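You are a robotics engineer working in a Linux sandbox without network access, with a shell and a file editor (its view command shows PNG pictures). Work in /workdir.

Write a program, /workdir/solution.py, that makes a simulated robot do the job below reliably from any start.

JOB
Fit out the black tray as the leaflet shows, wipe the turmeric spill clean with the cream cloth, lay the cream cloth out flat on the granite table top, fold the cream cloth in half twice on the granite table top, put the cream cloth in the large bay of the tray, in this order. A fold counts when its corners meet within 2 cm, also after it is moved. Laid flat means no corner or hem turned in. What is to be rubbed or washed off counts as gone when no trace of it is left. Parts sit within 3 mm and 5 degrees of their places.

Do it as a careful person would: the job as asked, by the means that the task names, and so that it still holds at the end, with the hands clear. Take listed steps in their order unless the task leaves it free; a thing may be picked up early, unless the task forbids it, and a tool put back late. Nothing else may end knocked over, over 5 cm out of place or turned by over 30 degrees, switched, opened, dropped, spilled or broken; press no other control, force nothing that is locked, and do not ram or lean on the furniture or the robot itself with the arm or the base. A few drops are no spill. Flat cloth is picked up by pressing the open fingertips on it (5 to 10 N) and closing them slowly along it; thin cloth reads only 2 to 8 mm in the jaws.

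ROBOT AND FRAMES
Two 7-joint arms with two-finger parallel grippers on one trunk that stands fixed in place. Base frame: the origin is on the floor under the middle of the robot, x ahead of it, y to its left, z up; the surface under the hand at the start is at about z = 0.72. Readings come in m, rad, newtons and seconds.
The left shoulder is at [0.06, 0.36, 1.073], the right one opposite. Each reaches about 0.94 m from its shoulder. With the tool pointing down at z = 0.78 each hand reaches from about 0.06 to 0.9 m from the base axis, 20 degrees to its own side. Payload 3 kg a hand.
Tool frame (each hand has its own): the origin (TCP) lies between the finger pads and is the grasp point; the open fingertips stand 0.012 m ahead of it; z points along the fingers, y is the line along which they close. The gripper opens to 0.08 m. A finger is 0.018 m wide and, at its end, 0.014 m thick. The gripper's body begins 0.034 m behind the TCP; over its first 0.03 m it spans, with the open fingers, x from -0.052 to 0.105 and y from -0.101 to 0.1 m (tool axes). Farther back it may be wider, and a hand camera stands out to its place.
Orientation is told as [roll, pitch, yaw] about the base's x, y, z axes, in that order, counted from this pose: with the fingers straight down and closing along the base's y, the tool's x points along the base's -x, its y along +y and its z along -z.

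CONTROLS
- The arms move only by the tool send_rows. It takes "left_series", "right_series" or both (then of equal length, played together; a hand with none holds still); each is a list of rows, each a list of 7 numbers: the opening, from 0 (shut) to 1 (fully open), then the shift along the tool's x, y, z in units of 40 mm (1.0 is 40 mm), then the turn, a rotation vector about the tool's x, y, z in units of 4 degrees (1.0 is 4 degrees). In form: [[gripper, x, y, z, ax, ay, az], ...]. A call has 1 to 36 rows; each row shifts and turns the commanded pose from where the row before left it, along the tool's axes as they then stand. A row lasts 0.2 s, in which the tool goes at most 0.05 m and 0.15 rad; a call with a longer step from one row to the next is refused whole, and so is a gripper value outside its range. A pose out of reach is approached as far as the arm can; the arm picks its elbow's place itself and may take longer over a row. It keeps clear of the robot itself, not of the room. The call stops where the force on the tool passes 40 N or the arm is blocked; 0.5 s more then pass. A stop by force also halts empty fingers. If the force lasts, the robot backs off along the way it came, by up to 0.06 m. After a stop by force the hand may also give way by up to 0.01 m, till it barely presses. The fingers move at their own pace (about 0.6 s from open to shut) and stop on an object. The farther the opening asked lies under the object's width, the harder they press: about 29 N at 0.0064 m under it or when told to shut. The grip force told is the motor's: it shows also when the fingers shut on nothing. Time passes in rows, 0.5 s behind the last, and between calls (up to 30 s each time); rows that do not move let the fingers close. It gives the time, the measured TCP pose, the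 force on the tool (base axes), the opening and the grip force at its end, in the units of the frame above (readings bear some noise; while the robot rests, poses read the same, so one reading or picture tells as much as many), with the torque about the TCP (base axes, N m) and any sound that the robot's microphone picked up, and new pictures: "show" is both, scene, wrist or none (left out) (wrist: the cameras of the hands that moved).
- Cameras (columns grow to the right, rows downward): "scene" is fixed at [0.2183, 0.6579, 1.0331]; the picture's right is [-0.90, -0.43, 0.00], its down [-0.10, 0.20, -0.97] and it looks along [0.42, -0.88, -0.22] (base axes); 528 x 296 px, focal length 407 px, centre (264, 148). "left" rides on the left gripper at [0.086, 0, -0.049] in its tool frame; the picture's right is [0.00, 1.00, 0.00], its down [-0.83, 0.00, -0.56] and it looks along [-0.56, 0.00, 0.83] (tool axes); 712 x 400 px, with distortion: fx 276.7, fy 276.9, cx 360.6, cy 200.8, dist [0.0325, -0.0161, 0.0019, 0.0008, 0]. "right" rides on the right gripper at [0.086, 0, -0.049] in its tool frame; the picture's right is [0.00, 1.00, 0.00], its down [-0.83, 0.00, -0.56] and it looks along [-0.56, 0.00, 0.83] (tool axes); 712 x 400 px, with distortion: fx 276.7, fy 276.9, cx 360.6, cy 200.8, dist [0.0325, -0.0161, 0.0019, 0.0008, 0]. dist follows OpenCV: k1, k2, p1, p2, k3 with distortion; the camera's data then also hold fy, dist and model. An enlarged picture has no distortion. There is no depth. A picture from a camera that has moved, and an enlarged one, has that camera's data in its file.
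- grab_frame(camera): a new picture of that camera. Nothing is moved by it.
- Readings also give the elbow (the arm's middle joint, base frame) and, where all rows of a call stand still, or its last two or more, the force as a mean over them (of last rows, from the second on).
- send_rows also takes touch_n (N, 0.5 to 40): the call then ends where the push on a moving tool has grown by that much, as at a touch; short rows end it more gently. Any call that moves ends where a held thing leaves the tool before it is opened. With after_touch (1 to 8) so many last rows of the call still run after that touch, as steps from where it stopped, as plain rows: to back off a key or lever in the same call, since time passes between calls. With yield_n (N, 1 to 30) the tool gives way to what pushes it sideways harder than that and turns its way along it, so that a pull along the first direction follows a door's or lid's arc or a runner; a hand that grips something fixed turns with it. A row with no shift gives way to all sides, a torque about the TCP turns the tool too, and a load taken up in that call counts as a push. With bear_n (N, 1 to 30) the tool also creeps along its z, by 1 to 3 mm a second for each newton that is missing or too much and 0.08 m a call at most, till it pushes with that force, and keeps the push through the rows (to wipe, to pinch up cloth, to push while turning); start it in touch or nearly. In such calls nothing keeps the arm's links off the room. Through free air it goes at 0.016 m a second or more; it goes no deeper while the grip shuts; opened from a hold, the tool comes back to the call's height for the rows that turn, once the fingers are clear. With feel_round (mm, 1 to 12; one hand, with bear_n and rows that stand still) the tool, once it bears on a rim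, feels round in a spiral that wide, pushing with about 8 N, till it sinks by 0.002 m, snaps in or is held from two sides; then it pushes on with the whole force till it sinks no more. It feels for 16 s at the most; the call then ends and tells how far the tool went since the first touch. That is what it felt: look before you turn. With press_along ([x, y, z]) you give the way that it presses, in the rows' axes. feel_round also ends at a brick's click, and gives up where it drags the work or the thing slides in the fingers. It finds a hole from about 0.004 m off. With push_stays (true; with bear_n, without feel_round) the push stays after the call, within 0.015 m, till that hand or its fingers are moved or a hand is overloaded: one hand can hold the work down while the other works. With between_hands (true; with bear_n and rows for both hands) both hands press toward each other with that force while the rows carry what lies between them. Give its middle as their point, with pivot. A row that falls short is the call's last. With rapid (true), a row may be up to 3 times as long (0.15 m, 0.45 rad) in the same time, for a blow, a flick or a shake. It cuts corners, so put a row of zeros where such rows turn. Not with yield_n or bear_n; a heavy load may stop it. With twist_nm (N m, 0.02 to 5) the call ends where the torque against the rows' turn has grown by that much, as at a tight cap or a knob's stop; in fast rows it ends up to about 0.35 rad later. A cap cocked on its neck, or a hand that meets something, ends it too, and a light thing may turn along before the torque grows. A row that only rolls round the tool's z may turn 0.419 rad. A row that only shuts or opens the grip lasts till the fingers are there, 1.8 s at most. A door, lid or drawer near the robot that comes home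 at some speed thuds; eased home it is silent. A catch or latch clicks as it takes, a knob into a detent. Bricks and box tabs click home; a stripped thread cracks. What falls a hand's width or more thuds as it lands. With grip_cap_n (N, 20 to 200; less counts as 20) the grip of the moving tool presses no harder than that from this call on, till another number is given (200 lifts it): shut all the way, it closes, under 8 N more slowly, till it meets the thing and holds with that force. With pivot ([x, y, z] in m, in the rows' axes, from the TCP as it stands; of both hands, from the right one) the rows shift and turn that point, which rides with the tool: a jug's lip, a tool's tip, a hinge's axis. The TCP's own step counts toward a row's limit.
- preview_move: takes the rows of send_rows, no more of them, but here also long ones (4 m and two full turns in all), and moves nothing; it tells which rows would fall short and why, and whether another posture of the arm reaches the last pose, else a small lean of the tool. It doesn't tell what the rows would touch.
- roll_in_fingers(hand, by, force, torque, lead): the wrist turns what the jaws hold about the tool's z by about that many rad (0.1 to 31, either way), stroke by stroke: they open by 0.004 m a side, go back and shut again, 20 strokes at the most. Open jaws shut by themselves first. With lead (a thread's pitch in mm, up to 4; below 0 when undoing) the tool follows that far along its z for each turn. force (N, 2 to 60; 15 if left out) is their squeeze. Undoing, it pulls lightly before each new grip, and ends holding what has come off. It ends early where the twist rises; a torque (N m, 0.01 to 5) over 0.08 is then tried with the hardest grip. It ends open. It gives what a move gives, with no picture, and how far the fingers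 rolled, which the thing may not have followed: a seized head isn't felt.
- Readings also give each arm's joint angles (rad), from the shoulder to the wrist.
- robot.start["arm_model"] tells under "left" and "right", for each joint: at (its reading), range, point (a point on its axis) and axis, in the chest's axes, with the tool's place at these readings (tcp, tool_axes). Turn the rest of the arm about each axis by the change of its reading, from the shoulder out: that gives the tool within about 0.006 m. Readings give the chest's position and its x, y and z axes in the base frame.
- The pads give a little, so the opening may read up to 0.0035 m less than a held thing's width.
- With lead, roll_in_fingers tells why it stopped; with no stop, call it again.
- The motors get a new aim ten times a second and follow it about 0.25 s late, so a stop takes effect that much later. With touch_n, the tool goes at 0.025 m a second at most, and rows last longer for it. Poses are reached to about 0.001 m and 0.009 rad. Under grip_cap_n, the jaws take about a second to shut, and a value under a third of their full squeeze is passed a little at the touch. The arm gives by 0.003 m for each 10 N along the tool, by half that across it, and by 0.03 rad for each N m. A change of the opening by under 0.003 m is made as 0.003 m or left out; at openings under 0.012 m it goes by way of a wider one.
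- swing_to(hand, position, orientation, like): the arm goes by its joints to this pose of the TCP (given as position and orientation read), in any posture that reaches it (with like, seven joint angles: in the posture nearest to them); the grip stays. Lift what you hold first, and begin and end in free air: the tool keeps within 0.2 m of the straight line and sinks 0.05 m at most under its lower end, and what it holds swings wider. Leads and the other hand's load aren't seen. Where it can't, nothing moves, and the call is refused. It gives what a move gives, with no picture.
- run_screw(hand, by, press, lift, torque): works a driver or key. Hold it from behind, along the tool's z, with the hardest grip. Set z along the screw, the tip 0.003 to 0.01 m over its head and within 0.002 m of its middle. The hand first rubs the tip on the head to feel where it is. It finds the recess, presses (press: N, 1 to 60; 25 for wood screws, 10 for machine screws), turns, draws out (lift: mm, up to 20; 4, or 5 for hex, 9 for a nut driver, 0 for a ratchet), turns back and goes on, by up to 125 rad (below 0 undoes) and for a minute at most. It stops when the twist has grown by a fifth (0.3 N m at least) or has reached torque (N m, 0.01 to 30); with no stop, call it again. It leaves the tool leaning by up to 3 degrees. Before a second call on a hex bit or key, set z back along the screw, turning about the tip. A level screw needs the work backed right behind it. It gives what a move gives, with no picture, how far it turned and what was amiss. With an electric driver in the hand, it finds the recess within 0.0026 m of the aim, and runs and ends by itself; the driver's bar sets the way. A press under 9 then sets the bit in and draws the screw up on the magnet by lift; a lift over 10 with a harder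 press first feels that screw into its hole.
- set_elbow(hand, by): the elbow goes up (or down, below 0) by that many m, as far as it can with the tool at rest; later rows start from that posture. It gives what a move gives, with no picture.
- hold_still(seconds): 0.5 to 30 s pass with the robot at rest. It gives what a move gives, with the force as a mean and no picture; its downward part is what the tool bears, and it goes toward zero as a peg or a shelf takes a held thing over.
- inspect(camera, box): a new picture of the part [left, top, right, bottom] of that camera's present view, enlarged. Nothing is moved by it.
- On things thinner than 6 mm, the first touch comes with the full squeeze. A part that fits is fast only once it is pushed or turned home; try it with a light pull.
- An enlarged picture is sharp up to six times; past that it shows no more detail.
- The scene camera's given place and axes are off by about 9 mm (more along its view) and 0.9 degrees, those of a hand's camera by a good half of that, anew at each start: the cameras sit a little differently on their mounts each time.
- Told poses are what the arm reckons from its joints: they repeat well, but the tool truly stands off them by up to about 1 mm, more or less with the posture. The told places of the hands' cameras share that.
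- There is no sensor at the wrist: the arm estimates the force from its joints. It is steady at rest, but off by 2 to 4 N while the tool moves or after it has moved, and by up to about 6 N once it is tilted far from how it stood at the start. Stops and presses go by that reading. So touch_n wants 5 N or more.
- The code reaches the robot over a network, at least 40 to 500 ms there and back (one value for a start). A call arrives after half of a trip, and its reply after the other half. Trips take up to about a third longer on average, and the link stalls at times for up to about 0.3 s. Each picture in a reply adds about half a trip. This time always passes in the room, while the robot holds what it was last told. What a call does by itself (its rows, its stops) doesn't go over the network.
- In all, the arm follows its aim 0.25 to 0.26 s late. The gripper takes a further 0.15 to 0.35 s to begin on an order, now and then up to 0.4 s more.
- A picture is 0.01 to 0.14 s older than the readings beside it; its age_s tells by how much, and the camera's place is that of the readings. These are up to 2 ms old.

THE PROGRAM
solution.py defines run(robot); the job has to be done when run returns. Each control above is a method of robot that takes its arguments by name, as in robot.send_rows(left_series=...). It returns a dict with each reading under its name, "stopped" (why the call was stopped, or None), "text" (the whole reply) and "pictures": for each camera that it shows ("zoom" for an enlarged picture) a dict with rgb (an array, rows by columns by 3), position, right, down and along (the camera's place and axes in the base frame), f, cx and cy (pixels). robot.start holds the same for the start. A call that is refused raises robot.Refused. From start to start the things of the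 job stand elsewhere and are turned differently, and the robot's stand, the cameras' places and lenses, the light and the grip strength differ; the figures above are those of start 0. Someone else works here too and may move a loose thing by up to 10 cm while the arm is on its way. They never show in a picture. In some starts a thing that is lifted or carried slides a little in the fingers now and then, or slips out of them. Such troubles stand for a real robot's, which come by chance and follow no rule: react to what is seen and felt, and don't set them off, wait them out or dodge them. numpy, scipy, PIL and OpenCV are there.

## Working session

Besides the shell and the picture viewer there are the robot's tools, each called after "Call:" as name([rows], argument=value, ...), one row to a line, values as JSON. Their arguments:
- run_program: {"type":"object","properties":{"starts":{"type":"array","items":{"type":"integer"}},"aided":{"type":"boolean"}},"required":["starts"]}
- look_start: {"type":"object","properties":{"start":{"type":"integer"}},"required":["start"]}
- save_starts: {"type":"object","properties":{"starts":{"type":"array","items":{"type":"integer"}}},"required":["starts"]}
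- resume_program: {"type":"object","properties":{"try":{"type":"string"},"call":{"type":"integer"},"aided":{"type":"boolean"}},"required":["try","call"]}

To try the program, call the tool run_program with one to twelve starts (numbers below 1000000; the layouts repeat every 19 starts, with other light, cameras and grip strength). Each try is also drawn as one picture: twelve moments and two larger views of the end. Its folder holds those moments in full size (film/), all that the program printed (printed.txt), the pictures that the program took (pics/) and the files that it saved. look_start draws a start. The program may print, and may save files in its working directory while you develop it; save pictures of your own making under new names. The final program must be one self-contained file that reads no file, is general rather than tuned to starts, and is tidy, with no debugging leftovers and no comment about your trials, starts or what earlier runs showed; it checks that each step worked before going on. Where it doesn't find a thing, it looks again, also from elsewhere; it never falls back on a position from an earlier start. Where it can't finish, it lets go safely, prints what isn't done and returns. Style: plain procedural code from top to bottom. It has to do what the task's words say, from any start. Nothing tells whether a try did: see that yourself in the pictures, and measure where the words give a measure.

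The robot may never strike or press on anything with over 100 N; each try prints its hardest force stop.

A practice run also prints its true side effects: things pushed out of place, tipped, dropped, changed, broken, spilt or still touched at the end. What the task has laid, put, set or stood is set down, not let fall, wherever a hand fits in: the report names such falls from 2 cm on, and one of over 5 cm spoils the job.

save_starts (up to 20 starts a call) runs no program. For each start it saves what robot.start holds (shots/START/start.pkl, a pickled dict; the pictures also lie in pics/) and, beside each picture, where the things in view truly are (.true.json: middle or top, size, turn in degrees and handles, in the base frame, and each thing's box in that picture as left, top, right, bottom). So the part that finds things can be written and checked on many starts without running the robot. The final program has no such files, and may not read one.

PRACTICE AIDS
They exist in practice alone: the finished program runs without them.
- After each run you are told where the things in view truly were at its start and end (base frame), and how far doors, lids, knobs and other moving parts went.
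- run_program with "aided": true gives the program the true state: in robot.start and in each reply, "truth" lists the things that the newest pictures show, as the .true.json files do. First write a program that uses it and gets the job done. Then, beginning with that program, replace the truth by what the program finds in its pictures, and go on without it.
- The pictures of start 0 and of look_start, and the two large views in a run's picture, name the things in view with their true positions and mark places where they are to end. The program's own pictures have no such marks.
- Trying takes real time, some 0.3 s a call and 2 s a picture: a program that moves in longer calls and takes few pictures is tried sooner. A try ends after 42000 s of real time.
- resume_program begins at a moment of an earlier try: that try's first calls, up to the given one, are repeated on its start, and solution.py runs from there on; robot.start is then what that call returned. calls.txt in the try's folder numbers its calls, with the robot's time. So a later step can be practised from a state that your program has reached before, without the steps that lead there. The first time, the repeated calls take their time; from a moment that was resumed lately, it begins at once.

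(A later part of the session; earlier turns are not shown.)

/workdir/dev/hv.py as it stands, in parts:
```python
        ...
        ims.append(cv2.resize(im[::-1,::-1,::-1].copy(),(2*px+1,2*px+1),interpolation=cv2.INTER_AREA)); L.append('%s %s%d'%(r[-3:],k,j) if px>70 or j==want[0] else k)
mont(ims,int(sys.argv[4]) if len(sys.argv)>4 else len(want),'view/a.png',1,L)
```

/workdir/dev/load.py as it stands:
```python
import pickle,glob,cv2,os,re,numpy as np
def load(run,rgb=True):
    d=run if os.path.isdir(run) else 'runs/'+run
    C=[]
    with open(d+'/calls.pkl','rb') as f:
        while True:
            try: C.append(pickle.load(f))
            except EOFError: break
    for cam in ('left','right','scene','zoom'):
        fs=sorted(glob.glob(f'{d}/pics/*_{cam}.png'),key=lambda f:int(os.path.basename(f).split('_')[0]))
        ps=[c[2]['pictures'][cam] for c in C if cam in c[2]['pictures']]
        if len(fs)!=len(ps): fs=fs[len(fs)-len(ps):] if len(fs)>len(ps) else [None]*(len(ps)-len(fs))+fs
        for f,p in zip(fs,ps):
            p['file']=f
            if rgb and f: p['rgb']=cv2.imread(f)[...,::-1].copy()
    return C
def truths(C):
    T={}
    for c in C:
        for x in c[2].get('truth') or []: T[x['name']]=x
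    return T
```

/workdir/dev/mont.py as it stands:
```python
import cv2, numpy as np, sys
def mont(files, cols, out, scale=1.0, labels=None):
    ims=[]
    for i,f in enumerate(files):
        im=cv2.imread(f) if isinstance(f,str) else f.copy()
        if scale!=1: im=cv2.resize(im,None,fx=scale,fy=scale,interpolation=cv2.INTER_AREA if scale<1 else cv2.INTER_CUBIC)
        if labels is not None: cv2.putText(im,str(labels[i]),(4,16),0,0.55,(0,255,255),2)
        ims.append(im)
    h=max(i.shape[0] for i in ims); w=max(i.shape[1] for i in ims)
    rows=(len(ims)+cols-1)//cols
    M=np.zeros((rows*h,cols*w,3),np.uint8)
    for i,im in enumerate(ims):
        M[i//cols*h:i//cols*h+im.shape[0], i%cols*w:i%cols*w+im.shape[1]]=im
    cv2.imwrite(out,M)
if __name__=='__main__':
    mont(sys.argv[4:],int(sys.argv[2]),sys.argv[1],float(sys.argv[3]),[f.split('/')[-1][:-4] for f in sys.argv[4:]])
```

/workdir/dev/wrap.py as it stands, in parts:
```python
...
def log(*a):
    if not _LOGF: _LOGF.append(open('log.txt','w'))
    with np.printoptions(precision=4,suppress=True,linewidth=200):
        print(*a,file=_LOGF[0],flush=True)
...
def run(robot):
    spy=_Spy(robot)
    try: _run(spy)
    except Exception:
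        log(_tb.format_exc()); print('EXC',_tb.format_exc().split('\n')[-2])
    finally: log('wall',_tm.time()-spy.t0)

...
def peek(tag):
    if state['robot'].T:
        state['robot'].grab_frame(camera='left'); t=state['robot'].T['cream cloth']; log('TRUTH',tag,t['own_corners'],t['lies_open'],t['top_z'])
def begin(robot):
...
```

Call:
run_program(starts=[492,493,494,495,496,497,498,499,500,501,502,503], aided=true)

```text
start 492: the program ran to its end; ended at 1933 s after 890 calls; force stops 0; side effects: none; picture: runs/099_start492/film.png
truly, at the start (base frame, m): yellow rack middle [0.64, -0.149, 0.734], turned -113.0 degrees; white soap tub middle [0.628, 0.026, 0.742], turned -90.0 degrees; green scourer middle [0.712, 0.002, 0.73], turned 104.0 degrees; cream cloth middle [0.606, 0.27, 0.725], its own corners [[0.609, 0.304, 0.725], [0.431, 0.162, 0.724], [0.531, 0.287, 0.722], [0.786, 0.375, 0.721]], 56% lying open; turmeric spill middle [0.59, -0.05, 0.72], turned -90.0 degrees; granite table top top [0.65, -0.05, 0.72], turned -90.0 degrees; large bay of the tray top [0.602, -0.385, 0.724], turned -90.0 degrees; black tray middle [0.645, -0.385, 0.733], turned -90.0 degrees; leaflet middle [0.895, -0.011, 0.853], turned -90.0 degrees
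truly, at the end (base frame, m): yellow rack middle [0.761, -0.349, 0.738], turned -90.0 degrees; white soap tub middle [0.761, -0.449, 0.746], turned -75.0 degrees; green scourer middle [0.762, -0.349, 0.762], turned 90.0 degrees; cream cloth middle [0.527, 0.382, 0.726], its own corners [[0.458, 0.3, 0.742], [0.47, 0.302, 0.73], [0.459, 0.299, 0.729], [0.457, 0.301, 0.721]], 26% lying open; granite table top top [0.65, -0.05, 0.72], turned -90.0 degrees; large bay of the tray top [0.602, -0.385, 0.724], turned -90.0 degrees; black tray middle [0.645, -0.385, 0.733], turned -90.0 degrees
Stopped, because the corners of the folded cloth would not meet. Not done: lay out and fold the cloth; put the cloth in the bay.

start 493: the program ran to its end; ended at 2071 s after 1033 calls; force stops 0; side effects: none; picture: runs/099_start493/film.png
truly, at the start (base frame, m): yellow rack middle [0.69, -0.14, 0.734], turned -123.0 degrees; white soap tub middle [0.747, 0.043, 0.742], turned -96.0 degrees; green scourer middle [0.813, -0.139, 0.73], turned -1.0 degrees; cream cloth middle [0.659, 0.281, 0.725], its own corners [[0.667, 0.314, 0.725], [0.468, 0.203, 0.724], [0.588, 0.31, 0.722], [0.854, 0.356, 0.721]], 57% lying open; turmeric spill middle [0.64, -0.05, 0.72], turned -90.0 degrees; granite table top top [0.7, -0.05, 0.72], turned -90.0 degrees; large bay of the tray top [0.653, -0.385, 0.724], turned -90.0 degrees; black tray middle [0.695, -0.385, 0.733], turned -90.0 degrees
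truly, at the end (base frame, m): yellow rack middle [0.814, -0.349, 0.738], turned -90.0 degrees; white soap tub middle [0.814, -0.449, 0.746], turned -21.0 degrees; green scourer middle [0.815, -0.348, 0.762], turned 90.0 degrees; cream cloth middle [0.584, 0.089, 0.722], its own corners [[0.45, 0.274, 0.726], [0.715, 0.253, 0.734], [0.714, -0.091, 0.721], [0.457, -0.064, 0.73]], 100% lying open; granite table top top [0.7, -0.05, 0.72], turned -90.0 degrees; large bay of the tray top [0.655, -0.385, 0.724], turned -90.0 degrees; black tray middle [0.698, -0.385, 0.733], turned -90.0 degrees
Stopped, because the cloth would not lie flat. Not done: lay out and fold the cloth; put the cloth in the bay.

start 494: the program ran to its end; ended at 2401 s after 975 calls; force stops 0; side effects: none; picture: runs/099_start494/film.png
truly, at the start (base frame, m): yellow rack middle [0.742, -0.272, 0.734], turned -100.0 degrees; white soap tub middle [0.706, -0.069, 0.742], turned -57.0 degrees; green scourer middle [0.601, -0.287, 0.73], turned 88.0 degrees; cream cloth middle [0.582, 0.195, 0.725], its own corners [[0.594, 0.227, 0.725], [0.382, 0.143, 0.724], [0.515, 0.233, 0.722], [0.785, 0.244, 0.721]], 57% lying open; turmeric spill middle [0.59, -0.15, 0.72], turned -90.0 degrees; granite table top top [0.65, -0.15, 0.72], turned -90.0 degrees; large bay of the tray top [0.603, -0.485, 0.724], turned -90.0 degrees; black tray middle [0.645, -0.485, 0.733], turned -90.0 degrees
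truly, at the end (base frame, m): yellow rack middle [0.761, -0.45, 0.738], turned -90.0 degrees; white soap tub middle [0.762, -0.55, 0.746], turned -42.0 degrees; green scourer middle [0.762, -0.45, 0.762], turned 90.0 degrees; cream cloth middle [0.47, 0.04, 0.723], its own corners [[0.335, 0.225, 0.721], [0.588, 0.198, 0.721], [0.597, -0.134, 0.729], [0.34, -0.109, 0.721]], 95% lying open; granite table top top [0.65, -0.15, 0.72], turned -90.0 degrees; large bay of the tray top [0.603, -0.486, 0.724], turned -90.0 degrees; black tray middle [0.645, -0.486, 0.733], turned -90.0 degrees
EXC SystemError: time cap

start 495: the program ran to its end; ended at 1852 s after 820 calls; force stops 0; side effects: none; picture: runs/099_start495/film.png
truly, at the start (base frame, m): yellow rack middle [0.654, -0.241, 0.734], turned 118.0 degrees; white soap tub middle [0.707, 0.032, 0.742], turned -92.0 degrees; green scourer middle [0.743, -0.107, 0.73], turned -44.0 degrees; cream cloth middle [0.601, 0.231, 0.725], its own corners [[0.607, 0.264, 0.725], [0.416, 0.141, 0.724], [0.528, 0.255, 0.722], [0.79, 0.32, 0.721]], 57% lying open; turmeric spill middle [0.59, -0.1, 0.72], turned -90.0 degrees; granite table top top [0.65, -0.1, 0.72], turned -90.0 degrees; large bay of the tray top [0.602, -0.435, 0.724], turned -90.0 degrees; black tray middle [0.645, -0.435, 0.733], turned -90.0 degrees
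truly, at the end (base frame, m): yellow rack middle [0.761, -0.398, 0.738], turned 90.0 degrees; white soap tub middle [0.761, -0.499, 0.746], turned -77.0 degrees; green scourer middle [0.762, -0.397, 0.762], turned -90.0 degrees; cream cloth middle [0.635, 0.039, 0.722], its own corners [[0.456, -0.102, 0.721], [0.478, 0.156, 0.721], [0.805, 0.121, 0.721], [0.786, -0.08, 0.721]], 92% lying open; granite table top top [0.65, -0.1, 0.72], turned -90.0 degrees; large bay of the tray top [0.602, -0.435, 0.724], turned -90.0 degrees; black tray middle [0.645, -0.435, 0.733], turned -90.0 degrees
Stopped, because the cloth would not lie flat. Not done: lay out and fold the cloth; put the cloth in the bay.

start 496: the program ran to its end; ended at 1550 s after 784 calls; force stops 0; side effects: none; picture: runs/099_start496/film.png
truly, at the start (base frame, m): yellow rack middle [0.761, 0.063, 0.734], turned 108.0 degrees; white soap tub middle [0.686, 0.175, 0.742], turned -104.0 degrees; green scourer middle [0.632, -0.002, 0.73], turned -79.0 degrees; cream cloth middle [0.642, 0.349, 0.725], its own corners [[0.645, 0.381, 0.724], [0.47, 0.236, 0.724], [0.566, 0.363, 0.722], [0.818, 0.461, 0.721]], 57% lying open; turmeric spill middle [0.59, 0.05, 0.72], turned -90.0 degrees; granite table top top [0.65, 0.05, 0.72], turned -90.0 degrees; large bay of the tray top [0.602, -0.285, 0.724], turned -90.0 degrees; black tray middle [0.645, -0.285, 0.733], turned -90.0 degrees; leaflet middle [0.955, 0.001, 0.853], turned -92.0 degrees
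truly, at the end (base frame, m): yellow rack middle [0.759, -0.25, 0.738], turned -91.0 degrees; white soap tub middle [0.758, -0.351, 0.746], turned -30.0 degrees; green scourer middle [0.76, -0.25, 0.762], turned -90.0 degrees; cream cloth middle [0.603, -0.289, 0.732], its own corners [[0.535, -0.37, 0.732], [0.543, -0.369, 0.73], [0.522, -0.357, 0.731], [0.523, -0.35, 0.728]], 27% lying open; granite table top top [0.65, 0.05, 0.72], turned -90.0 degrees; large bay of the tray top [0.6, -0.286, 0.724], turned -90.0 degrees; black tray middle [0.643, -0.286, 0.733], turned -90.0 degrees
The job is done.

start 497: the program ran to its end; ended at 2403 s after 1093 calls; force stops 0; side effects: none; picture: runs/099_start497/film.png
truly, at the start (base frame, m): yellow rack middle [0.659, -0.189, 0.734], turned -89.0 degrees; white soap tub middle [0.586, -0.081, 0.742], turned 144.0 degrees; green scourer middle [0.732, -0.041, 0.73], turned -5.0 degrees; cream cloth middle [0.632, 0.263, 0.725], its own corners [[0.646, 0.295, 0.725], [0.431, 0.216, 0.724], [0.567, 0.303, 0.722], [0.837, 0.307, 0.721]], 57% lying open; turmeric spill middle [0.64, -0.05, 0.72], turned -90.0 degrees; granite table top top [0.7, -0.05, 0.72], turned -90.0 degrees; large bay of the tray top [0.652, -0.385, 0.724], turned -90.0 degrees; black tray middle [0.695, -0.385, 0.733], turned -90.0 degrees
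truly, at the end (base frame, m): yellow rack middle [0.81, -0.348, 0.738], turned -90.0 degrees; white soap tub middle [0.811, -0.448, 0.746], turned 155.0 degrees; green scourer middle [0.812, -0.348, 0.762], turned 90.0 degrees; cream cloth middle [0.654, 0.016, 0.727], its own corners [[0.473, 0.067, 0.721], [0.594, 0.007, 0.721], [0.824, -0.096, 0.722], [0.712, -0.084, 0.721]], 44% lying open; granite table top top [0.7, -0.05, 0.72], turned -90.0 degrees; large bay of the tray top [0.652, -0.385, 0.724], turned -90.0 degrees; leaflet middle [0.995, -0.023, 0.853], turned -86.0 degrees; black tray middle [0.695, -0.385, 0.733], turned -90.0 degrees
EXC SystemError: time cap

start 498: the program ran to its end; ended at 2402 s after 1168 calls; force stops 0; side effects: none; picture: runs/099_start498/film.png
truly, at the start (base frame, m): yellow rack middle [0.673, -0.198, 0.734], turned -48.0 degrees; white soap tub middle [0.771, -0.067, 0.742], turned 74.0 degrees; green scourer middle [0.572, -0.03, 0.73], turned 109.0 degrees; cream cloth middle [0.604, 0.242, 0.725], its own corners [[0.595, 0.276, 0.725], [0.472, 0.083, 0.724], [0.528, 0.234, 0.722], [0.74, 0.4, 0.721]], 56% lying open; turmeric spill middle [0.59, -0.1, 0.72], turned -90.0 degrees; granite table top top [0.65, -0.1, 0.72], turned -90.0 degrees; large bay of the tray top [0.602, -0.435, 0.724], turned -90.0 degrees; black tray middle [0.645, -0.435, 0.733], turned -90.0 degrees
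truly, at the end (base frame, m): yellow rack middle [0.769, -0.401, 0.738], turned -91.0 degrees; white soap tub middle [0.767, -0.502, 0.746], turned 82.0 degrees; green scourer middle [0.769, -0.401, 0.762], turned 90.0 degrees; cream cloth middle [0.583, 0.086, 0.726], its own corners [[0.716, -0.078, 0.725], [0.737, 0.178, 0.731], [0.44, 0.228, 0.725], [0.432, 0.033, 0.728]], 79% lying open; granite table top top [0.65, -0.1, 0.72], turned -90.0 degrees; large bay of the tray top [0.61, -0.434, 0.724], turned -91.0 degrees; black tray middle [0.652, -0.435, 0.733], turned -91.0 degrees
EXC SystemError: time cap

start 499: the program ran to its end; ended at 2400 s after 995 calls; force stops 0; side effects: none; picture: runs/099_start499/film.png
truly, at the start (base frame, m): yellow rack middle [0.586, -0.119, 0.734], turned 1.0 degrees; white soap tub middle [0.559, 0.0, 0.742], turned -94.0 degrees; green scourer middle [0.778, -0.011, 0.73], turned -40.0 degrees; cream cloth middle [0.642, 0.249, 0.725], its own corners [[0.645, 0.281, 0.724], [0.47, 0.136, 0.724], [0.566, 0.263, 0.722], [0.818, 0.361, 0.721]], 57% lying open; turmeric spill middle [0.59, -0.05, 0.72], turned -90.0 degrees; granite table top top [0.65, -0.05, 0.72], turned -90.0 degrees; large bay of the tray top [0.602, -0.385, 0.724], turned -90.0 degrees; black tray middle [0.645, -0.385, 0.733], turned -90.0 degrees; leaflet middle [0.96, -0.007, 0.853], turned -93.0 degrees
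truly, at the end (base frame, m): yellow rack middle [0.764, -0.348, 0.738], turned 90.0 degrees; white soap tub middle [0.764, -0.448, 0.746], turned -78.0 degrees; green scourer middle [0.765, -0.347, 0.762], turned 90.0 degrees; cream cloth middle [0.636, 0.039, 0.723], its own corners [[0.459, 0.173, 0.721], [0.468, -0.096, 0.721], [0.822, -0.084, 0.721], [0.739, 0.139, 0.721]], 93% lying open; granite table top top [0.65, -0.05, 0.72], turned -90.0 degrees; large bay of the tray top [0.606, -0.384, 0.724], turned -90.0 degrees; black tray middle [0.648, -0.384, 0.733], turned -90.0 degrees; leaflet middle [0.96, -0.007, 0.853], turned -93.0 degrees
EXC SystemError: time cap

start 500: the program ran to its end; ended at 2408 s after 1157 calls; force stops 0; side effects: wd cloth is still touched; picture: runs/099_start500/film.png
truly, at the start (base frame, m): yellow rack middle [0.657, -0.221, 0.734], turned 53.0 degrees; white soap tub middle [0.827, -0.237, 0.742], turned -45.0 degrees; green scourer middle [0.822, -0.022, 0.73], turned 19.0 degrees; cream cloth middle [0.68, 0.24, 0.725], its own corners [[0.683, 0.274, 0.725], [0.503, 0.134, 0.724], [0.606, 0.258, 0.722], [0.862, 0.343, 0.721]], 57% lying open; turmeric spill middle [0.64, -0.1, 0.72], turned -90.0 degrees; granite table top top [0.7, -0.1, 0.72], turned -90.0 degrees; large bay of the tray top [0.652, -0.435, 0.724], turned -90.0 degrees
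truly, at the end (base frame, m): cream cloth middle [0.598, 0.101, 0.722], its own corners [[0.47, -0.09, 0.721], [0.71, -0.072, 0.721], [0.696, 0.28, 0.722], [0.455, 0.26, 0.724]], 94% lying open; granite table top top [0.7, -0.1, 0.72], turned -90.0 degrees; large bay of the tray top [0.653, -0.435, 0.724], turned -90.0 degrees; leaflet middle [1.016, -0.109, 0.853], turned -92.0 degrees; black tray middle [0.695, -0.435, 0.733], turned -90.0 degrees
EXC SystemError: time cap

start 501: the program ran to its end; ended at 1886 s after 880 calls; force stops 0; side effects: none; picture: runs/099_start501/film.png
truly, at the start (base frame, m): yellow rack middle [0.624, -0.198, 0.734], turned 25.0 degrees; white soap tub middle [0.537, -0.059, 0.742], turned -44.0 degrees; green scourer middle [0.724, -0.085, 0.73], turned -25.0 degrees; cream cloth middle [0.584, 0.253, 0.725], its own corners [[0.577, 0.286, 0.725], [0.443, 0.102, 0.724], [0.507, 0.249, 0.722], [0.728, 0.404, 0.721]], 57% lying open; turmeric spill middle [0.59, -0.05, 0.72], turned -90.0 degrees; granite table top top [0.65, -0.05, 0.72], turned -90.0 degrees; large bay of the tray top [0.602, -0.385, 0.724], turned -90.0 degrees; black tray middle [0.645, -0.385, 0.733], turned -90.0 degrees
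truly, at the end (base frame, m): yellow rack middle [0.761, -0.348, 0.738], turned 90.0 degrees; white soap tub middle [0.761, -0.449, 0.746], turned -28.0 degrees; green scourer middle [0.761, -0.347, 0.762], turned -90.0 degrees; cream cloth middle [0.563, 0.11, 0.724], its own corners [[0.38, 0.207, 0.721], [0.45, -0.008, 0.721], [0.74, 0.121, 0.722], [0.598, 0.229, 0.725]], 74% lying open; granite table top top [0.65, -0.05, 0.72], turned -90.0 degrees; large bay of the tray top [0.602, -0.385, 0.724], turned -90.0 degrees; black tray middle [0.645, -0.385, 0.733], turned -90.0 degrees
Stopped, because the cloth would not lie flat. Not done: lay out and fold the cloth; put the cloth in the bay.

start 502: the program ran to its end; ended at 2401 s after 1106 calls; force stops 0; side effects: wd cloth is still touched; picture: runs/099_start502/film.png
truly, at the start (base frame, m): yellow rack middle [0.683, -0.105, 0.734], turned -8.0 degrees; white soap tub middle [0.539, -0.117, 0.742], turned -111.0 degrees; green scourer middle [0.669, 0.026, 0.73], turned -128.0 degrees; cream cloth middle [0.625, 0.265, 0.725], its own corners [[0.62, 0.299, 0.725], [0.47, 0.128, 0.724], [0.548, 0.269, 0.722], [0.784, 0.399, 0.721]], 57% lying open; turmeric spill middle [0.59, -0.05, 0.72], turned -90.0 degrees; granite table top top [0.65, -0.05, 0.72], turned -90.0 degrees; large bay of the tray top [0.602, -0.385, 0.724], turned -90.0 degrees; black tray middle [0.645, -0.385, 0.733], turned -90.0 degrees; leaflet middle [0.932, -0.126, 0.853], turned -92.0 degrees
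truly, at the end (base frame, m): yellow rack middle [0.76, -0.348, 0.738], turned 90.0 degrees; white soap tub middle [0.76, -0.448, 0.746], turned -96.0 degrees; green scourer middle [0.761, -0.348, 0.762], turned -90.0 degrees; cream cloth middle [0.477, 0.085, 0.725], its own corners [[0.58, 0.232, 0.724], [0.338, 0.259, 0.723], [0.37, -0.078, 0.721], [0.584, -0.052, 0.729]], 86% lying open; granite table top top [0.65, -0.05, 0.72], turned -90.0 degrees; large bay of the tray top [0.602, -0.385, 0.724], turned -90.0 degrees; black tray middle [0.644, -0.385, 0.733], turned -90.0 degrees
EXC SystemError: time cap

start 503: the program ran to its end; ended at 2180 s after 928 calls; force stops 0; side effects: none; picture: runs/099_start503/film.png
truly, at the start (base frame, m): yellow rack middle [0.764, -0.051, 0.734], turned -150.0 degrees; white soap tub middle [0.719, 0.069, 0.742], turned -18.0 degrees; green scourer middle [0.646, -0.054, 0.73], turned 107.0 degrees; cream cloth middle [0.594, 0.332, 0.725], its own corners [[0.589, 0.366, 0.725], [0.445, 0.19, 0.724], [0.517, 0.333, 0.722], [0.747, 0.475, 0.721]], 57% lying open; turmeric spill middle [0.59, 0.0, 0.72], turned -90.0 degrees; granite table top top [0.65, 0.0, 0.72], turned -90.0 degrees; large bay of the tray top [0.602, -0.335, 0.724], turned -90.0 degrees; black tray middle [0.645, -0.335, 0.733], turned -90.0 degrees; leaflet middle [0.952, 0.002, 0.853], turned -91.0 degrees
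truly, at the end (base frame, m): yellow rack middle [0.761, -0.3, 0.738], turned -91.0 degrees; white soap tub middle [0.761, -0.4, 0.746], turned 56.0 degrees; green scourer middle [0.762, -0.3, 0.762], turned 89.0 degrees; cream cloth middle [0.605, -0.332, 0.73], its own corners [[0.526, -0.403, 0.726], [0.527, -0.394, 0.727], [0.521, -0.4, 0.729], [0.52, -0.391, 0.731]], 27% lying open; granite table top top [0.65, 0.0, 0.72], turned -90.0 degrees; large bay of the tray top [0.603, -0.335, 0.724], turned -91.0 degrees; black tray middle [0.645, -0.336, 0.733], turned -91.0 degrees
The job is done.
```

```bash
cd /workdir; python3 dev/k.py 099 | cut -c1-400 | sed -E 's/\| (held|in) w[^|]*//g' | cut -c1-230; for d in runs/099*; do echo -n "${d: -3} "; grep '^beyond' $d/log.txt | head -2 | awk '{printf "%s ", $3}'; grep -E '^(sheet|FORCED|STAGE flat)' $d/log.txt | awk '/^FORCED/{printf " F "} /^STAGE/{printf " ✓ "} /^sheet/{ if (match($0,/\] [0-9.]+ [0-9]+$/)) {printf "%d ", $(NF-1)*100} else printf "." }' | sed 's/ \././g' | cut -c1-200; done
```

```text
492 | flat(6) | flat(12) | f1 11,-1,6 52,-5,7 | flat(39) | f1 -28,5,-3 10,22,-10 | flat(43) | f1 -53,4,-4 -2,-4,9 | flat(50) | flat(70) | f1 -10,7,-10 -3,3,-13 | dr 1 | fold2 -2,2,-8 -1,1,13 11,3,1 =21 | RuntimeError: the corners 
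493 | flat(6) | f1 77,18,2 -11,18,20 | flat(12) | f1 -9,5,10 13,-3,2 | flat(17) | RuntimeError: the cloth would not lie flat
494 | flat(5) | f1 -8,-8,12 14,9,25 | flat(9) | f1 -2,6,-8 -2,2,-12 | dr 1 | fold2 -2,2,-8 2,-2,4 32,14,-5 =36 | flat(31) | f1 -20,2,1 101,20,2 | dr 3 | fold2 88,59,2 -8,12,0 8,15,8 =107 | SystemError: time cap
495 | RuntimeError: the cloth would not lie flat
496 | flat(5) | f1 0,0,8 4,4,14 | dr 4 | fold2 0,4,1 1,2,2 -2,7,7 =10 | flat(24) | f1 -7,4,-7 15,-10,0 | flat(49) | f1 -8,-2,5 5,2,2 | dr 7 | fold2 5,2,1 -7,8,-1 -3,15,2 =15 | fold2 5,2,1 -7,8,-1 -3,15,2 =15 | stowed 1,7,-3 13,-13
497 | flat(5) | flat(36) | f1 -30,3,-6 -3,-2,-3 | flat(76) | f1 -3,-22,-4 -60,-19,-3 | flat(84) | f1 -11,5,-2 -2,0,-1 | dr 1 | fold2 -3,0,-2 -5,2,2 4,2,4 =9 | SystemError: time cap
498 | flat(7) | f1 -3,-1,4 4,2,13 | dr 4 | fold2 1,2,2 -3,-3,3 0,-1,5 =6 | flat(41) | f1 -15,6,8 68,23,2 | flat(55) | f1 -11,-3,-13 5,-1,-4 | dr 4 | fold2 5,-2,-3 1,2,18 39,7,-6 =45 | fold2 5,-2,-3 1,2,18 39,7,-6 =45 | SystemError
499 | flat(6) | f1 5,4,9 7,5,16 | dr 2 | fold2 0,6,2 3,-4,2 -2,7,3 =12 | flat(16) | f1 -8,-11,-2 -5,0,-3 | flat(24) | f1 -3,-2,-8 -52,3,1 | SystemError: time cap
500 | flat(5) | f1 5,1,8 2,2,14 | dr 2 | fold2 -3,2,1 5,-5,2 -1,0,2 =11 | flat(42) | f1 2,-19,4 29,-2,3 | flat(48) | f1 10,-28,-2 11,-9,-1 | flat(54) | f1 -3,1,6 17,-8,-1 | flat(59) | f1 -10,-7,1 19,20,15 | flat(99) | SystemError:
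501 | flat(5) | f1 2,1,8 4,0,14 | dr 2 | fold2 -1,0,2 2,-3,2 -2,4,3 =8 | RuntimeError: the cloth would not lie flat
502 | flat(5) | f1 4,-2,2 12,5,14 | flat(11) | f1 2,18,14 16,-12,2 | flat(17) | f1 -14,-18,14 12,7,17 | flat(27) | flat(48) | f1 -23,-10,5 5,0,11 | dr 3 | fold2 -2,0,2 -6,0,3 12,-1,8 =19 | SystemError: time cap
503 | flat(5) | f1 -1,0,6 -2,2,13 | dr 0 | fold2 -4,2,4 -4,-5,8 -4,1,11 =12 | flat(68) | f1 -13,9,-18 10,-4,-3 | dr 2 | fold2 9,-4,0 2,2,15 9,4,6 =18 | fold2 9,-4,0 2,2,15 9,4,6 =18 | stowed -1,9,2 5,-3,-3 6,6,-2 =14
492 21 4 56..94.. ✓ 50.90... ✓ 42.37 39 35 45.....65.....70...84...96 96  ✓ 51 96.. ✓ 51.88..94 96  ✓ 50.96..96.96..86.....88... ✓  F 
493 2 1 56..90.. ✓ 50.94... ✓ 52.93.. ✓ 52.50.42.87.....82.....81..........49....22.26 43..........34.31 37.27 39.37 50......83....91 
494 0 -9 56..96 97  ✓ 51.95 96  ✓  F 26.41.....46.....69...91.96 97  ✓ 27 31 34 55.47...61.62..75..........48.....81.......85..95.91...95..
495 56..91.95.96..84........45...23 45.59...89.85..97.97.93..89...92..97.92.92..87...88....87...92 
496 -1 2 56..98 98  ✓  F 26 64..........74....95. ✓ 52.46.45.46.46.46.47.47.47.89...... ✓ 
497 25 3 56..97 97  ✓ 51.51.46.46.49.48.48.52.53.56.59...89...... ✓ 53.46.46..46.47.47.46.47.47.48.47.46.48.47.48.47.46.47.90.. ✓ 44.77...95 98  ✓  F 26 41...
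498 2 2 56..93.97 96  ✓  F 26 37 40 46...80...82..84.85...92..90.91..95.95.96. ✓ 51...42.74.....96 97  ✓ 39..33 53...74....82.79....94.97.93.85 
499 -12 -13 56..94.. ✓  F 26 48...83..98 97  ✓ 51 52.59.90.. ✓ 47.44.51.84.95.96..97.97.96..96.97..96.94.96..96.85..96.96.95..91.95..96 
500 -7 -26 56..97 96  ✓  F 26 38 42....79.....87...87.....79....80......89. ✓ 54.95... ✓ 52.51.96 97  ✓ 52.91.. ✓ 52.90..95.95..88..................57....62..92.. ✓ 
501 -3 -22 56..96 96  ✓  F 26 48....73...94..86...87..90.88.91..88...90...92...90.87....87...84.....86.95.92..86...80..
502 -1 7 56..96 96  ✓ 53.93... ✓ 54.89... ✓ 52.85....93.. ✓ 47...48.52.53.53.53.73...95 97 97  ✓  F 26 60....36.51..75...86....97.97.97..89...89..90...89....81.86 
503 -4 -4 56..97 96  ✓  F 26 48.65.....95..88...90..........35.30 33 30 40..36 37.33 43.....61.63........71....98 97  ✓ 
```

```bash
cd /workdir; cat > dev/f1r.py <<'EOF'
# first fold per attempt: bottom-near, top-bottom at release and after the stroke
import sys,re,glob,numpy as np
def cs(l): return np.array(eval(l[l.index('[['):l.index(']]')+2]))*1000
def f(v): return ('%4d'*len(v))%tuple(np.round(v))
N=int(sys.argv[1])
for g in sys.argv[2:]:
  for d in sorted(glob.glob('runs/'+g+'*')):
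    A=[]
    for l in open(d+'/log.txt'):
        if l.startswith('TRUTH flat'): A.append(dict(flat=cs(l),w=[],b=[],stop=0)); e=A[-1]
        if not A: continue
        if l.startswith('flat'): pass
        if l.startswith('WIDTH') and 'near' not in e: e['w']=[round(1000*float(x),1) for x in l.split()[1:]]
        if 'held thing' in l and 'rel' not in e: e['stop']+=1
        if l.startswith('near'): e['near']=np.array([float(x) for x in re.findall(r'-?\d+\.\d*',l)]).reshape(2,2)*1000
        if l.startswith('TRUTH rel1'): e['rel']=cs(l)
        if l.startswith('TRUTH s '): e['s']=cs(l)
        if l.startswith('beyond'): e['b'].append(int(l.split()[2]))
    for e in A[:N]:
        if 'rel' not in e: print(d[-3:],'no release',e['w']); continue
        F=e['flat']; o=[]
        for k in (0,1):
            ids=[i for i in range(4) if (F[i,1]>F[:,1].mean())==(k==0)]
            bot,top=sorted(ids,key=lambda i:F[i,0]); a=e['rel']
            o.append('z0%3d%3d'%(F[bot,2]-721,F[top,2]-721)+' bot'+f((a[bot,:2]-e['near'][k]))+' e'+f(a[top]-a[bot])+(' >'+f(e['s'][top]-e['s'][bot]) if 's' in e else ' '*14))
        print(d[-3:],' | '.join(o),e['b'],e['w'],'S'*e['stop'])
EOF
python3 dev/f1r.py 2 099; python3 dev/f1r.py 1 094 | cut -c1-140
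```

```text
492 z0  1  0 bot   0   4 e -20   0   3               | z0  0  1 bot  -2   2 e  -2  17  18               [21] [2.9, 2.6] 
492 z0  0  0 bot  -5   2 e  77 -11   4 >  52  -5   7 | z0  0  0 bot   0   3 e  56  -5   7 >  11  -1   6 [4, -1] [2.9, 2.4] S
493 z0  0  0 bot  -4   3 e  82   4   2 >  77  18   2 | z0  0  1 bot  -3  -3 e  51  15   5 > -11  18  20 [2, 1] [2.7, 3.0] 
493 z0  0  6 bot  -5   0 e  17  -2   2 >  13  -3   2 | z0  0  7 bot  -2   0 e  -3   5  17 >  -9   5  10 [2, -6] [1.9, 3.0] 
494 z0  0  0 bot   2  -4 e   9  -1  20 >  -8  -8  12 | z0  0  1 bot  -6  -6 e  15  11  26 >  14   9  25 [0, -9] [1.7, 2.4] 
494 z0  2  0 bot   0  -3 e  10  -7  16 >   2  -6   8 | z0  1  0 bot  -2  -1 e   9   0  18 >   2  -2  12 [1, -12] [3.0, 1.9] 
496 z0  1  0 bot  -3   0 e   3  -1  12 >   0   0   8 | z0  0  1 bot  -2  -6 e  15   4  20 >   4   4  14 [-1, 2] [2.5, 2.5] 
496 z0  2  3 bot  -1   0 e  10  -4  10 >   7  -4   7 | z0  0  0 bot  -2  -1 e  -3   4  12 > -15  10   0 [0, 5] [2.5, 2.2] 
497 z0  0  0 bot  -3   3 e -22  -4   7               | z0  0  1 bot  -3  -3 e   3   8  15               [25] [2.5, 2.5] 
497 z0  1 11 bot  -4  -2 e  29  -3   6 >  30  -3   6 | z0  3  0 bot   0  -2 e  13   5  18 >   3   2   3 [3, -2] [1.9, 2.5] S
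498 z0  0  0 bot  -2   2 e  -3  -1   4 >  -3  -1   4 | z0  0  1 bot  -3  -1 e  15   2  19 >   4   2  13 [2, 2] [3.0, 3.0] 
498 z0  0  0 bot   8  -7 e  41   5   2 > -15   6   8 | z0  0  0 bot -19  -8 e  74  18   2 >  68  23   2 [-8, 15] [2.6, 2.6] 
499 z0  1  0 bot   4   4 e  10   4  12 >   5   4   9 | z0  0  1 bot  -3  -3 e  13   6  20 >   7   5  16 [-12, -13] [2.9, 2.9] 
499 z0  0  0 bot   4  -1 e   6  -1   3 >   5   0   3 | z0  0  0 bot  -8  -5 e  10  11   7 >   8  11   2 [-4, 8] [2.2, 1.7] 
500 z0  0  0 bot  -2   0 e   7   1  11 >   5   1   8 | z0  0  1 bot  -3  -1 e  12   3  20 >   2   2  14 [-7, -26] [2.6, 2.6] 
500 z0  0  2 bot -15   4 e  33  -7   8 >  29  -2   3 | z0  0  1 bot  14  14 e   2 -19   4 >   2 -19   4 [11, 0] [2.3, 2.0] S
501 z0  0  0 bot  -2   1 e   3   0  12 >   2   1   8 | z0  0  1 bot  -4  -2 e  12   1  19 >   4   0  14 [-3, -22] [3.0, 3.0] 
502 z0  0  7 bot   0   0 e  10  -1   5 >   4  -2   2 | z0  0  1 bot  -9  -4 e  26   5  21 >  12   5  14 [-1, 7] [1.8, 2.5] 
502 z0  0 11 bot  -1   1 e  17 -12   2 >  16 -12   2 | z0  0  0 bot  -2  -1 e  17   6  18 >   2  18  14 [0, 0] [2.1, 1.8] 
503 z0  0  0 bot  -4   2 e   5   0   6 >  -1   0   6 | z0  0  1 bot  -2   0 e   7   3  20 >  -2   2  13 [-4, -4] [2.9, 2.5] 
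503 z0  5  0 bot  -2   3 e  22 -16  24 >  13  -9  18 | z0 16  0 bot  -1  -4 e  -8   2   7 > -10   4   3 [0, 5] [2.5, 10.7] 
480 z0  0  0 bot  -3   3 e   0  -2  12 >  -2  -2  10 | z0  0  1 bot  -4  -2 e  13   1  20 >   2   1  14 [] [2.8, 2.8] 
481 z0  0  0 bot  -2   0 e   4   0  11 >   1   0   6 | z0  0  1 bot  -3  -4 e  12   3  20 >   2   2  13 [] [2.5, 2.9] 
482 z0  0  6 bot  -1   0 e  10  -1   6 >   8  -2   2 | z0  0  1 bot  -6  -5 e  20   6  19 >  10   5  13 [] [2.0, 2.5] 
483 z0  0  0 bot  -2   3 e   0  -3  14 >  -9  -6   8 | z0  0  1 bot  -2  -1 e  12   3  21 >   1   2  14 [] [10.1, 2.5] 
484 z0  0  4 bot  -1  -1 e   8   2   3 >   7   1   2 | z0  0  1 bot  -8  -5 e  24   5  19 >  12   4  13 [] [2.0, 2.5] 
485 z0  0  6 bot   0   2 e   9   0   3 >   8   0   3 | z0  0  1 bot  -9  -3 e  25   3  20 >  14   2  15 [] [1.9, 2.3] 
486 z0  0  0 bot  -3   1 e   4   3  11 >   3   4   8 | z0  7  1 bot   0  -5 e   7   0  13 >  -1   0   8 [] [2.8, 2.7] 
487 z0  0  0 bot  -4   2 e   5   2  12 >   4   2   9 | z0  0  1 bot  -4 -11 e  12   4  20 >   2   3  14 [] [2.6, 2.6] 
488 z0  0  0 bot  -3   0 e  -1  -2   8 >  -1  -2   6 | z0  0  1 bot  -4  -5 e   9   1  16 >   4   2  11 [] [2.4, 2.4] 
489 z0  0  4 bot  -2  -1 e  13   0   7 >   4  -2   2 | z0  0  1 bot  -6  -5 e  25   6  21 >  11   6  14 [] [1.8, 2.4] S
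490 z0  0  0 bot  -1   0 e   6   0  18 >  -4  -1   8 | z0  0  1 bot  -2  -6 e  13   2  20 >   3   1  14 [] [2.9, 2.9] 
491 z0  0  0 bot   1   7 e -10  -7  13 > -13  -7  10 | z0  0  1 bot  -3  -1 e  16  -2  19 >   7  -2  13 [] [2.6, 2.6] 
```

```bash
cd /workdir; cat > dev/f1v.py <<'EOF'
# f1v.py hand run... : the held corner in mid-arc and the corner after release
import sys,glob,pickle; sys.path.insert(0,'dev')
from load import *
from mont import mont
h=sys.argv[1]; ims=[];L=[];rows=[[],[],[]]
for g in sys.argv[2:]:
    r=glob.glob('runs/'+g.replace('_','_start'))[0]; C=load(r,rgb=False); G=[]; on=False
    for l in open(r+'/log.txt'):
        if l.startswith('STAGE flat'): on=True
        if on and l.startswith('  #') and 'grab_frame '+h in l: G.append(int(l.split()[0][1:]))
        if l.startswith('TRUTH rel1') and h=='left' or l.startswith('beyond right'): break
    G=G[-3:] if h=='left' else G[-2:]
    for k,n in enumerate(G):
        im=cv2.imread(C[n][2]['pictures'][h]['file']); rows[k].append((cv2.resize(im[60:400,190:530],(220,220),interpolation=cv2.INTER_AREA),g[-3:]))
rows=[x for x in rows if x]
mont([i for r in rows for i,_ in r],len(rows[0]),'view/a.png',1,[t for r in rows for _,t in r])
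EOF
python3 dev/f1v.py left 099_496 099_502 099_492 099_497 099_493 093_471
```

```text
(no output)
```

View /workdir/view/a.png

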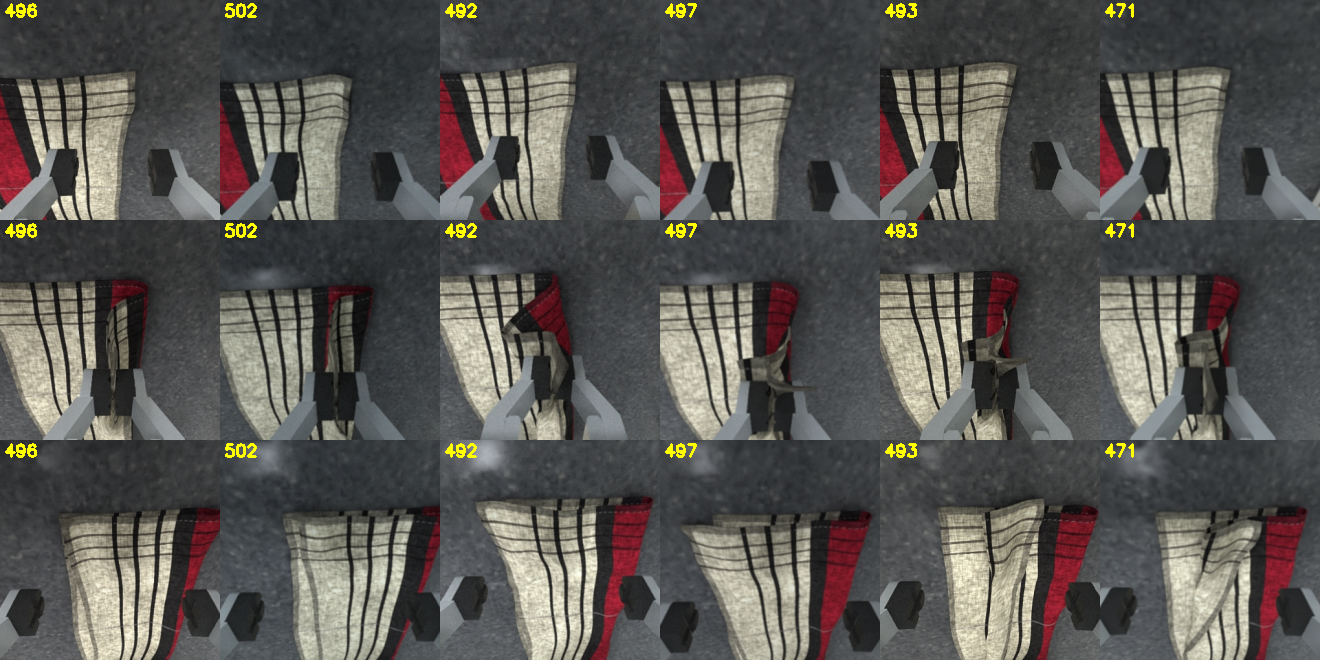

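```bash
cd /workdir; cat > dev/f1p.py <<'EOF'
# first-fold pinch readings against the outcome
import sys,re,glob,pickle,numpy as np
sys.path.insert(0,'dev')
def cs(l): return np.array(eval(l[l.index('[['):l.index(']]')+2]))*1000
rows={0:[],1:[]}
for g in sys.argv[1:]:
  for d in sorted(glob.glob('runs/'+g+'*')):
    on=False; P=[]
    for l in open(d+'/log.txt'):
        if l.startswith('TRUTH flat'): on=True; F=cs(l); P=[]
        if on and 'bear_n' in l: P.append([[np.array(eval(x)) for x in m] for m in re.findall(r'[LR] (\[[^]]*\]) (\[[^]]*\]) F(\[[^]]*\])',l)])
        if on and l.startswith('WIDTH'): w=[1000*float(x) for x in l.split()[1:]]
        if on and l.startswith('TRUTH rel1'):
            a=cs(l)
            for k in (0,1):
                ids=[i for i in range(4) if (F[i,1]>F[:,1].mean())==(k==0)]; bot,top=sorted(ids,key=lambda i:F[i,0]); p,q=P[0][k],P[-1][k]
                rows[k].append(((a[top]-a[bot])[0],'%s e%4d z0%2d hem%5.1f in%5.1f pitch%4d%4d roll%4d z%6.1f%6.1f F%4.1f%5.1f w%4.1f'%(d[-3:],(a[top]-a[bot])[0],F[top,2]-721,p[0][0]*1000+20-F[top,0],abs(p[0][1]*1000-F[top,1]),p[1][1]*1000,q[1][1]*1000,p[1][0]*1000,p[0][2]*1000-732,q[0][2]*1000-732,p[2][2],q[2][2],w[k])))
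            break
for k in rows:
    R=sorted(rows[k]); print('\n'.join(r[1] for r in (R if k==0 else R[:4]+R[-9::2]))); print()
EOF
python3 dev/f1p.py 093 094 099
```

```text
497 e -22 z0 0 hem  3.8 in 21.5 pitch   4   0 roll  -9 z   2.0   2.1 F 7.0  8.6 w 2.5
492 e -20 z0 0 hem  3.2 in 25.0 pitch   3   7 roll  -4 z   1.7   1.8 F 8.2  9.8 w 2.9
470 e -18 z0 0 hem  4.3 in 22.7 pitch   5   2 roll  -4 z   1.7   1.9 F 6.1  4.7 w 2.4
475 e -10 z0 0 hem  3.8 in 25.5 pitch  -4   0 roll  -5 z   1.5   1.7 F 8.0  8.1 w 2.5
491 e -10 z0 0 hem  1.2 in 21.8 pitch  -2  -2 roll   0 z   1.7   1.7 F 7.2  7.4 w 2.6
477 e  -8 z0 0 hem  2.6 in 21.4 pitch   4   0 roll   2 z   1.7   1.9 F 7.8  8.1 w 2.3
472 e  -4 z0 0 hem  4.4 in 22.8 pitch   5   5 roll  -2 z   1.7   1.8 F 7.6  8.0 w 2.9
478 e  -3 z0 0 hem  4.0 in 23.6 pitch   0   2 roll  -2 z   1.2   1.2 F 7.6  8.2 w 2.4
498 e  -3 z0 0 hem  4.0 in 23.3 pitch  -3  -4 roll  -4 z   1.8   1.8 F 6.6  8.0 w 3.0
479 e  -2 z0 0 hem  4.8 in 22.4 pitch  -4   2 roll  -5 z   2.3   2.4 F 8.4  7.8 w 2.5
488 e  -1 z0 0 hem  5.3 in 19.0 pitch   0   0 roll  -3 z   1.8   2.0 F 7.8  8.3 w 2.4
468 e   0 z0 0 hem  4.6 in 22.0 pitch   2   5 roll   0 z   2.0   2.0 F 7.2  8.8 w 2.6
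480 e   0 z0 0 hem  3.7 in 23.2 pitch   0   3 roll  -4 z   1.8   1.9 F 7.3  6.8 w 2.8
483 e   0 z0 0 hem  3.2 in 23.4 pitch   0   5 roll   0 z   1.7   1.7 F 8.2  7.9 w10.1
476 e   3 z0 0 hem  3.8 in 20.9 pitch   4   2 roll  -2 z   1.3   1.2 F 7.2  9.6 w 3.2
496 e   3 z0 0 hem  2.6 in 21.5 pitch   1  -4 roll  -5 z   2.3   2.3 F 7.1  9.0 w 2.5
501 e   3 z0 0 hem  3.9 in 23.1 pitch   0   3 roll   0 z   1.2   1.2 F 7.4  9.8 w 3.0
473 e   4 z0 5 hem  4.4 in 19.2 pitch  -2  -2 roll   0 z   2.0   2.1 F 8.1  7.2 w 1.9
481 e   4 z0 0 hem  2.6 in 22.7 pitch   0  -4 roll  -3 z   2.0   1.9 F 6.1  7.7 w 2.5
486 e   4 z0 0 hem  4.9 in 22.2 pitch  -2   0 roll  -3 z   1.8   1.9 F 8.4  7.6 w 2.8
487 e   5 z0 0 hem  5.6 in 21.8 pitch   2   0 roll  -5 z   1.2   1.3 F 7.2  7.3 w 2.6
503 e   5 z0 0 hem  5.0 in 20.8 pitch  -5  -2 roll  -4 z   1.6   2.0 F 7.4  8.1 w 2.9
474 e   6 z0 0 hem  6.2 in 22.1 pitch   2   0 roll  -2 z   2.0   2.0 F 8.2  7.9 w 2.6
490 e   6 z0 0 hem  3.7 in 21.1 pitch   0   2 roll   2 z   1.7   1.7 F 8.1  7.7 w 2.9
500 e   7 z0 0 hem  4.8 in 24.0 pitch  -2   0 roll  -4 z   1.6   1.6 F 7.5  8.2 w 2.6
469 e   8 z0 1 hem  4.1 in 21.4 pitch   4   9 roll  -3 z   1.3   1.4 F 8.0  9.4 w 1.6
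484 e   8 z0 4 hem  5.6 in 19.0 pitch  -2  -4 roll   2 z   2.3   2.4 F 7.8  8.3 w 2.0
485 e   9 z0 6 hem  4.5 in 19.3 pitch   2   3 roll  -2 z   1.8   1.8 F 8.7  8.1 w 1.9
494 e   9 z0 0 hem -1.6 in 21.2 pitch   0  -4 roll  -5 z   1.5   1.7 F 8.5  7.5 w 1.7
482 e  10 z0 6 hem  4.0 in 19.9 pitch   3   0 roll  -3 z   1.8   1.8 F 8.7  8.0 w 2.0
499 e  10 z0 0 hem  3.3 in 23.3 pitch   2  -3 roll   1 z   2.6   2.7 F 7.9  8.4 w 2.9
502 e  10 z0 7 hem  5.7 in 17.7 pitch   0   2 roll  -9 z   1.7   2.0 F 8.6  8.4 w 1.8
489 e  13 z0 4 hem  5.0 in 18.9 pitch   5   0 roll  -9 z   1.7   1.6 F 6.8  7.4 w 1.8
493 e  82 z0 0 hem  3.6 in 22.1 pitch  -4  -2 roll  -4 z   2.0   2.2 F 8.4  7.9 w 2.7
471 e  84 z0 0 hem  2.9 in 20.8 pitch  -4  -7 roll  -9 z   2.0   2.3 F 8.1  8.2 w 2.5

492 e  -2 z0 1 hem -0.2 in 20.3 pitch   2  -3 roll  -2 z   1.9   2.1 F 6.9  7.8 w 2.6
471 e   0 z0 1 hem  2.0 in 21.3 pitch   2   0 roll   2 z   1.9   2.1 F 8.2  7.8 w 2.5
497 e   3 z0 1 hem  3.7 in 20.0 pitch   3  -2 roll   2 z   1.5   1.6 F 8.1  8.3 w 2.5
474 e   5 z0 1 hem  3.3 in 20.3 pitch   0  -5 roll  -2 z   1.9   1.9 F 7.4  7.8 w 2.4
479 e  18 z0 1 hem  4.3 in 19.0 pitch  -2  -2 roll   0 z   2.0   2.0 F 7.8  7.2 w 2.5
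469 e  24 z0 1 hem  1.6 in 21.1 pitch   0  -4 roll   2 z   1.4   1.4 F 8.1 10.0 w 2.4
473 e  25 z0 1 hem  0.5 in 20.8 pitch   3  -2 roll  -2 z   1.7   1.7 F 7.5  8.2 w 3.0
489 e  25 z0 1 hem  0.9 in 21.8 pitch   0   2 roll   2 z   1.9   2.0 F 8.5  8.4 w 2.4
493 e  51 z0 1 hem  2.9 in 20.7 pitch   0   2 roll   3 z   1.8   1.7 F 8.0  7.3 w 3.0
```

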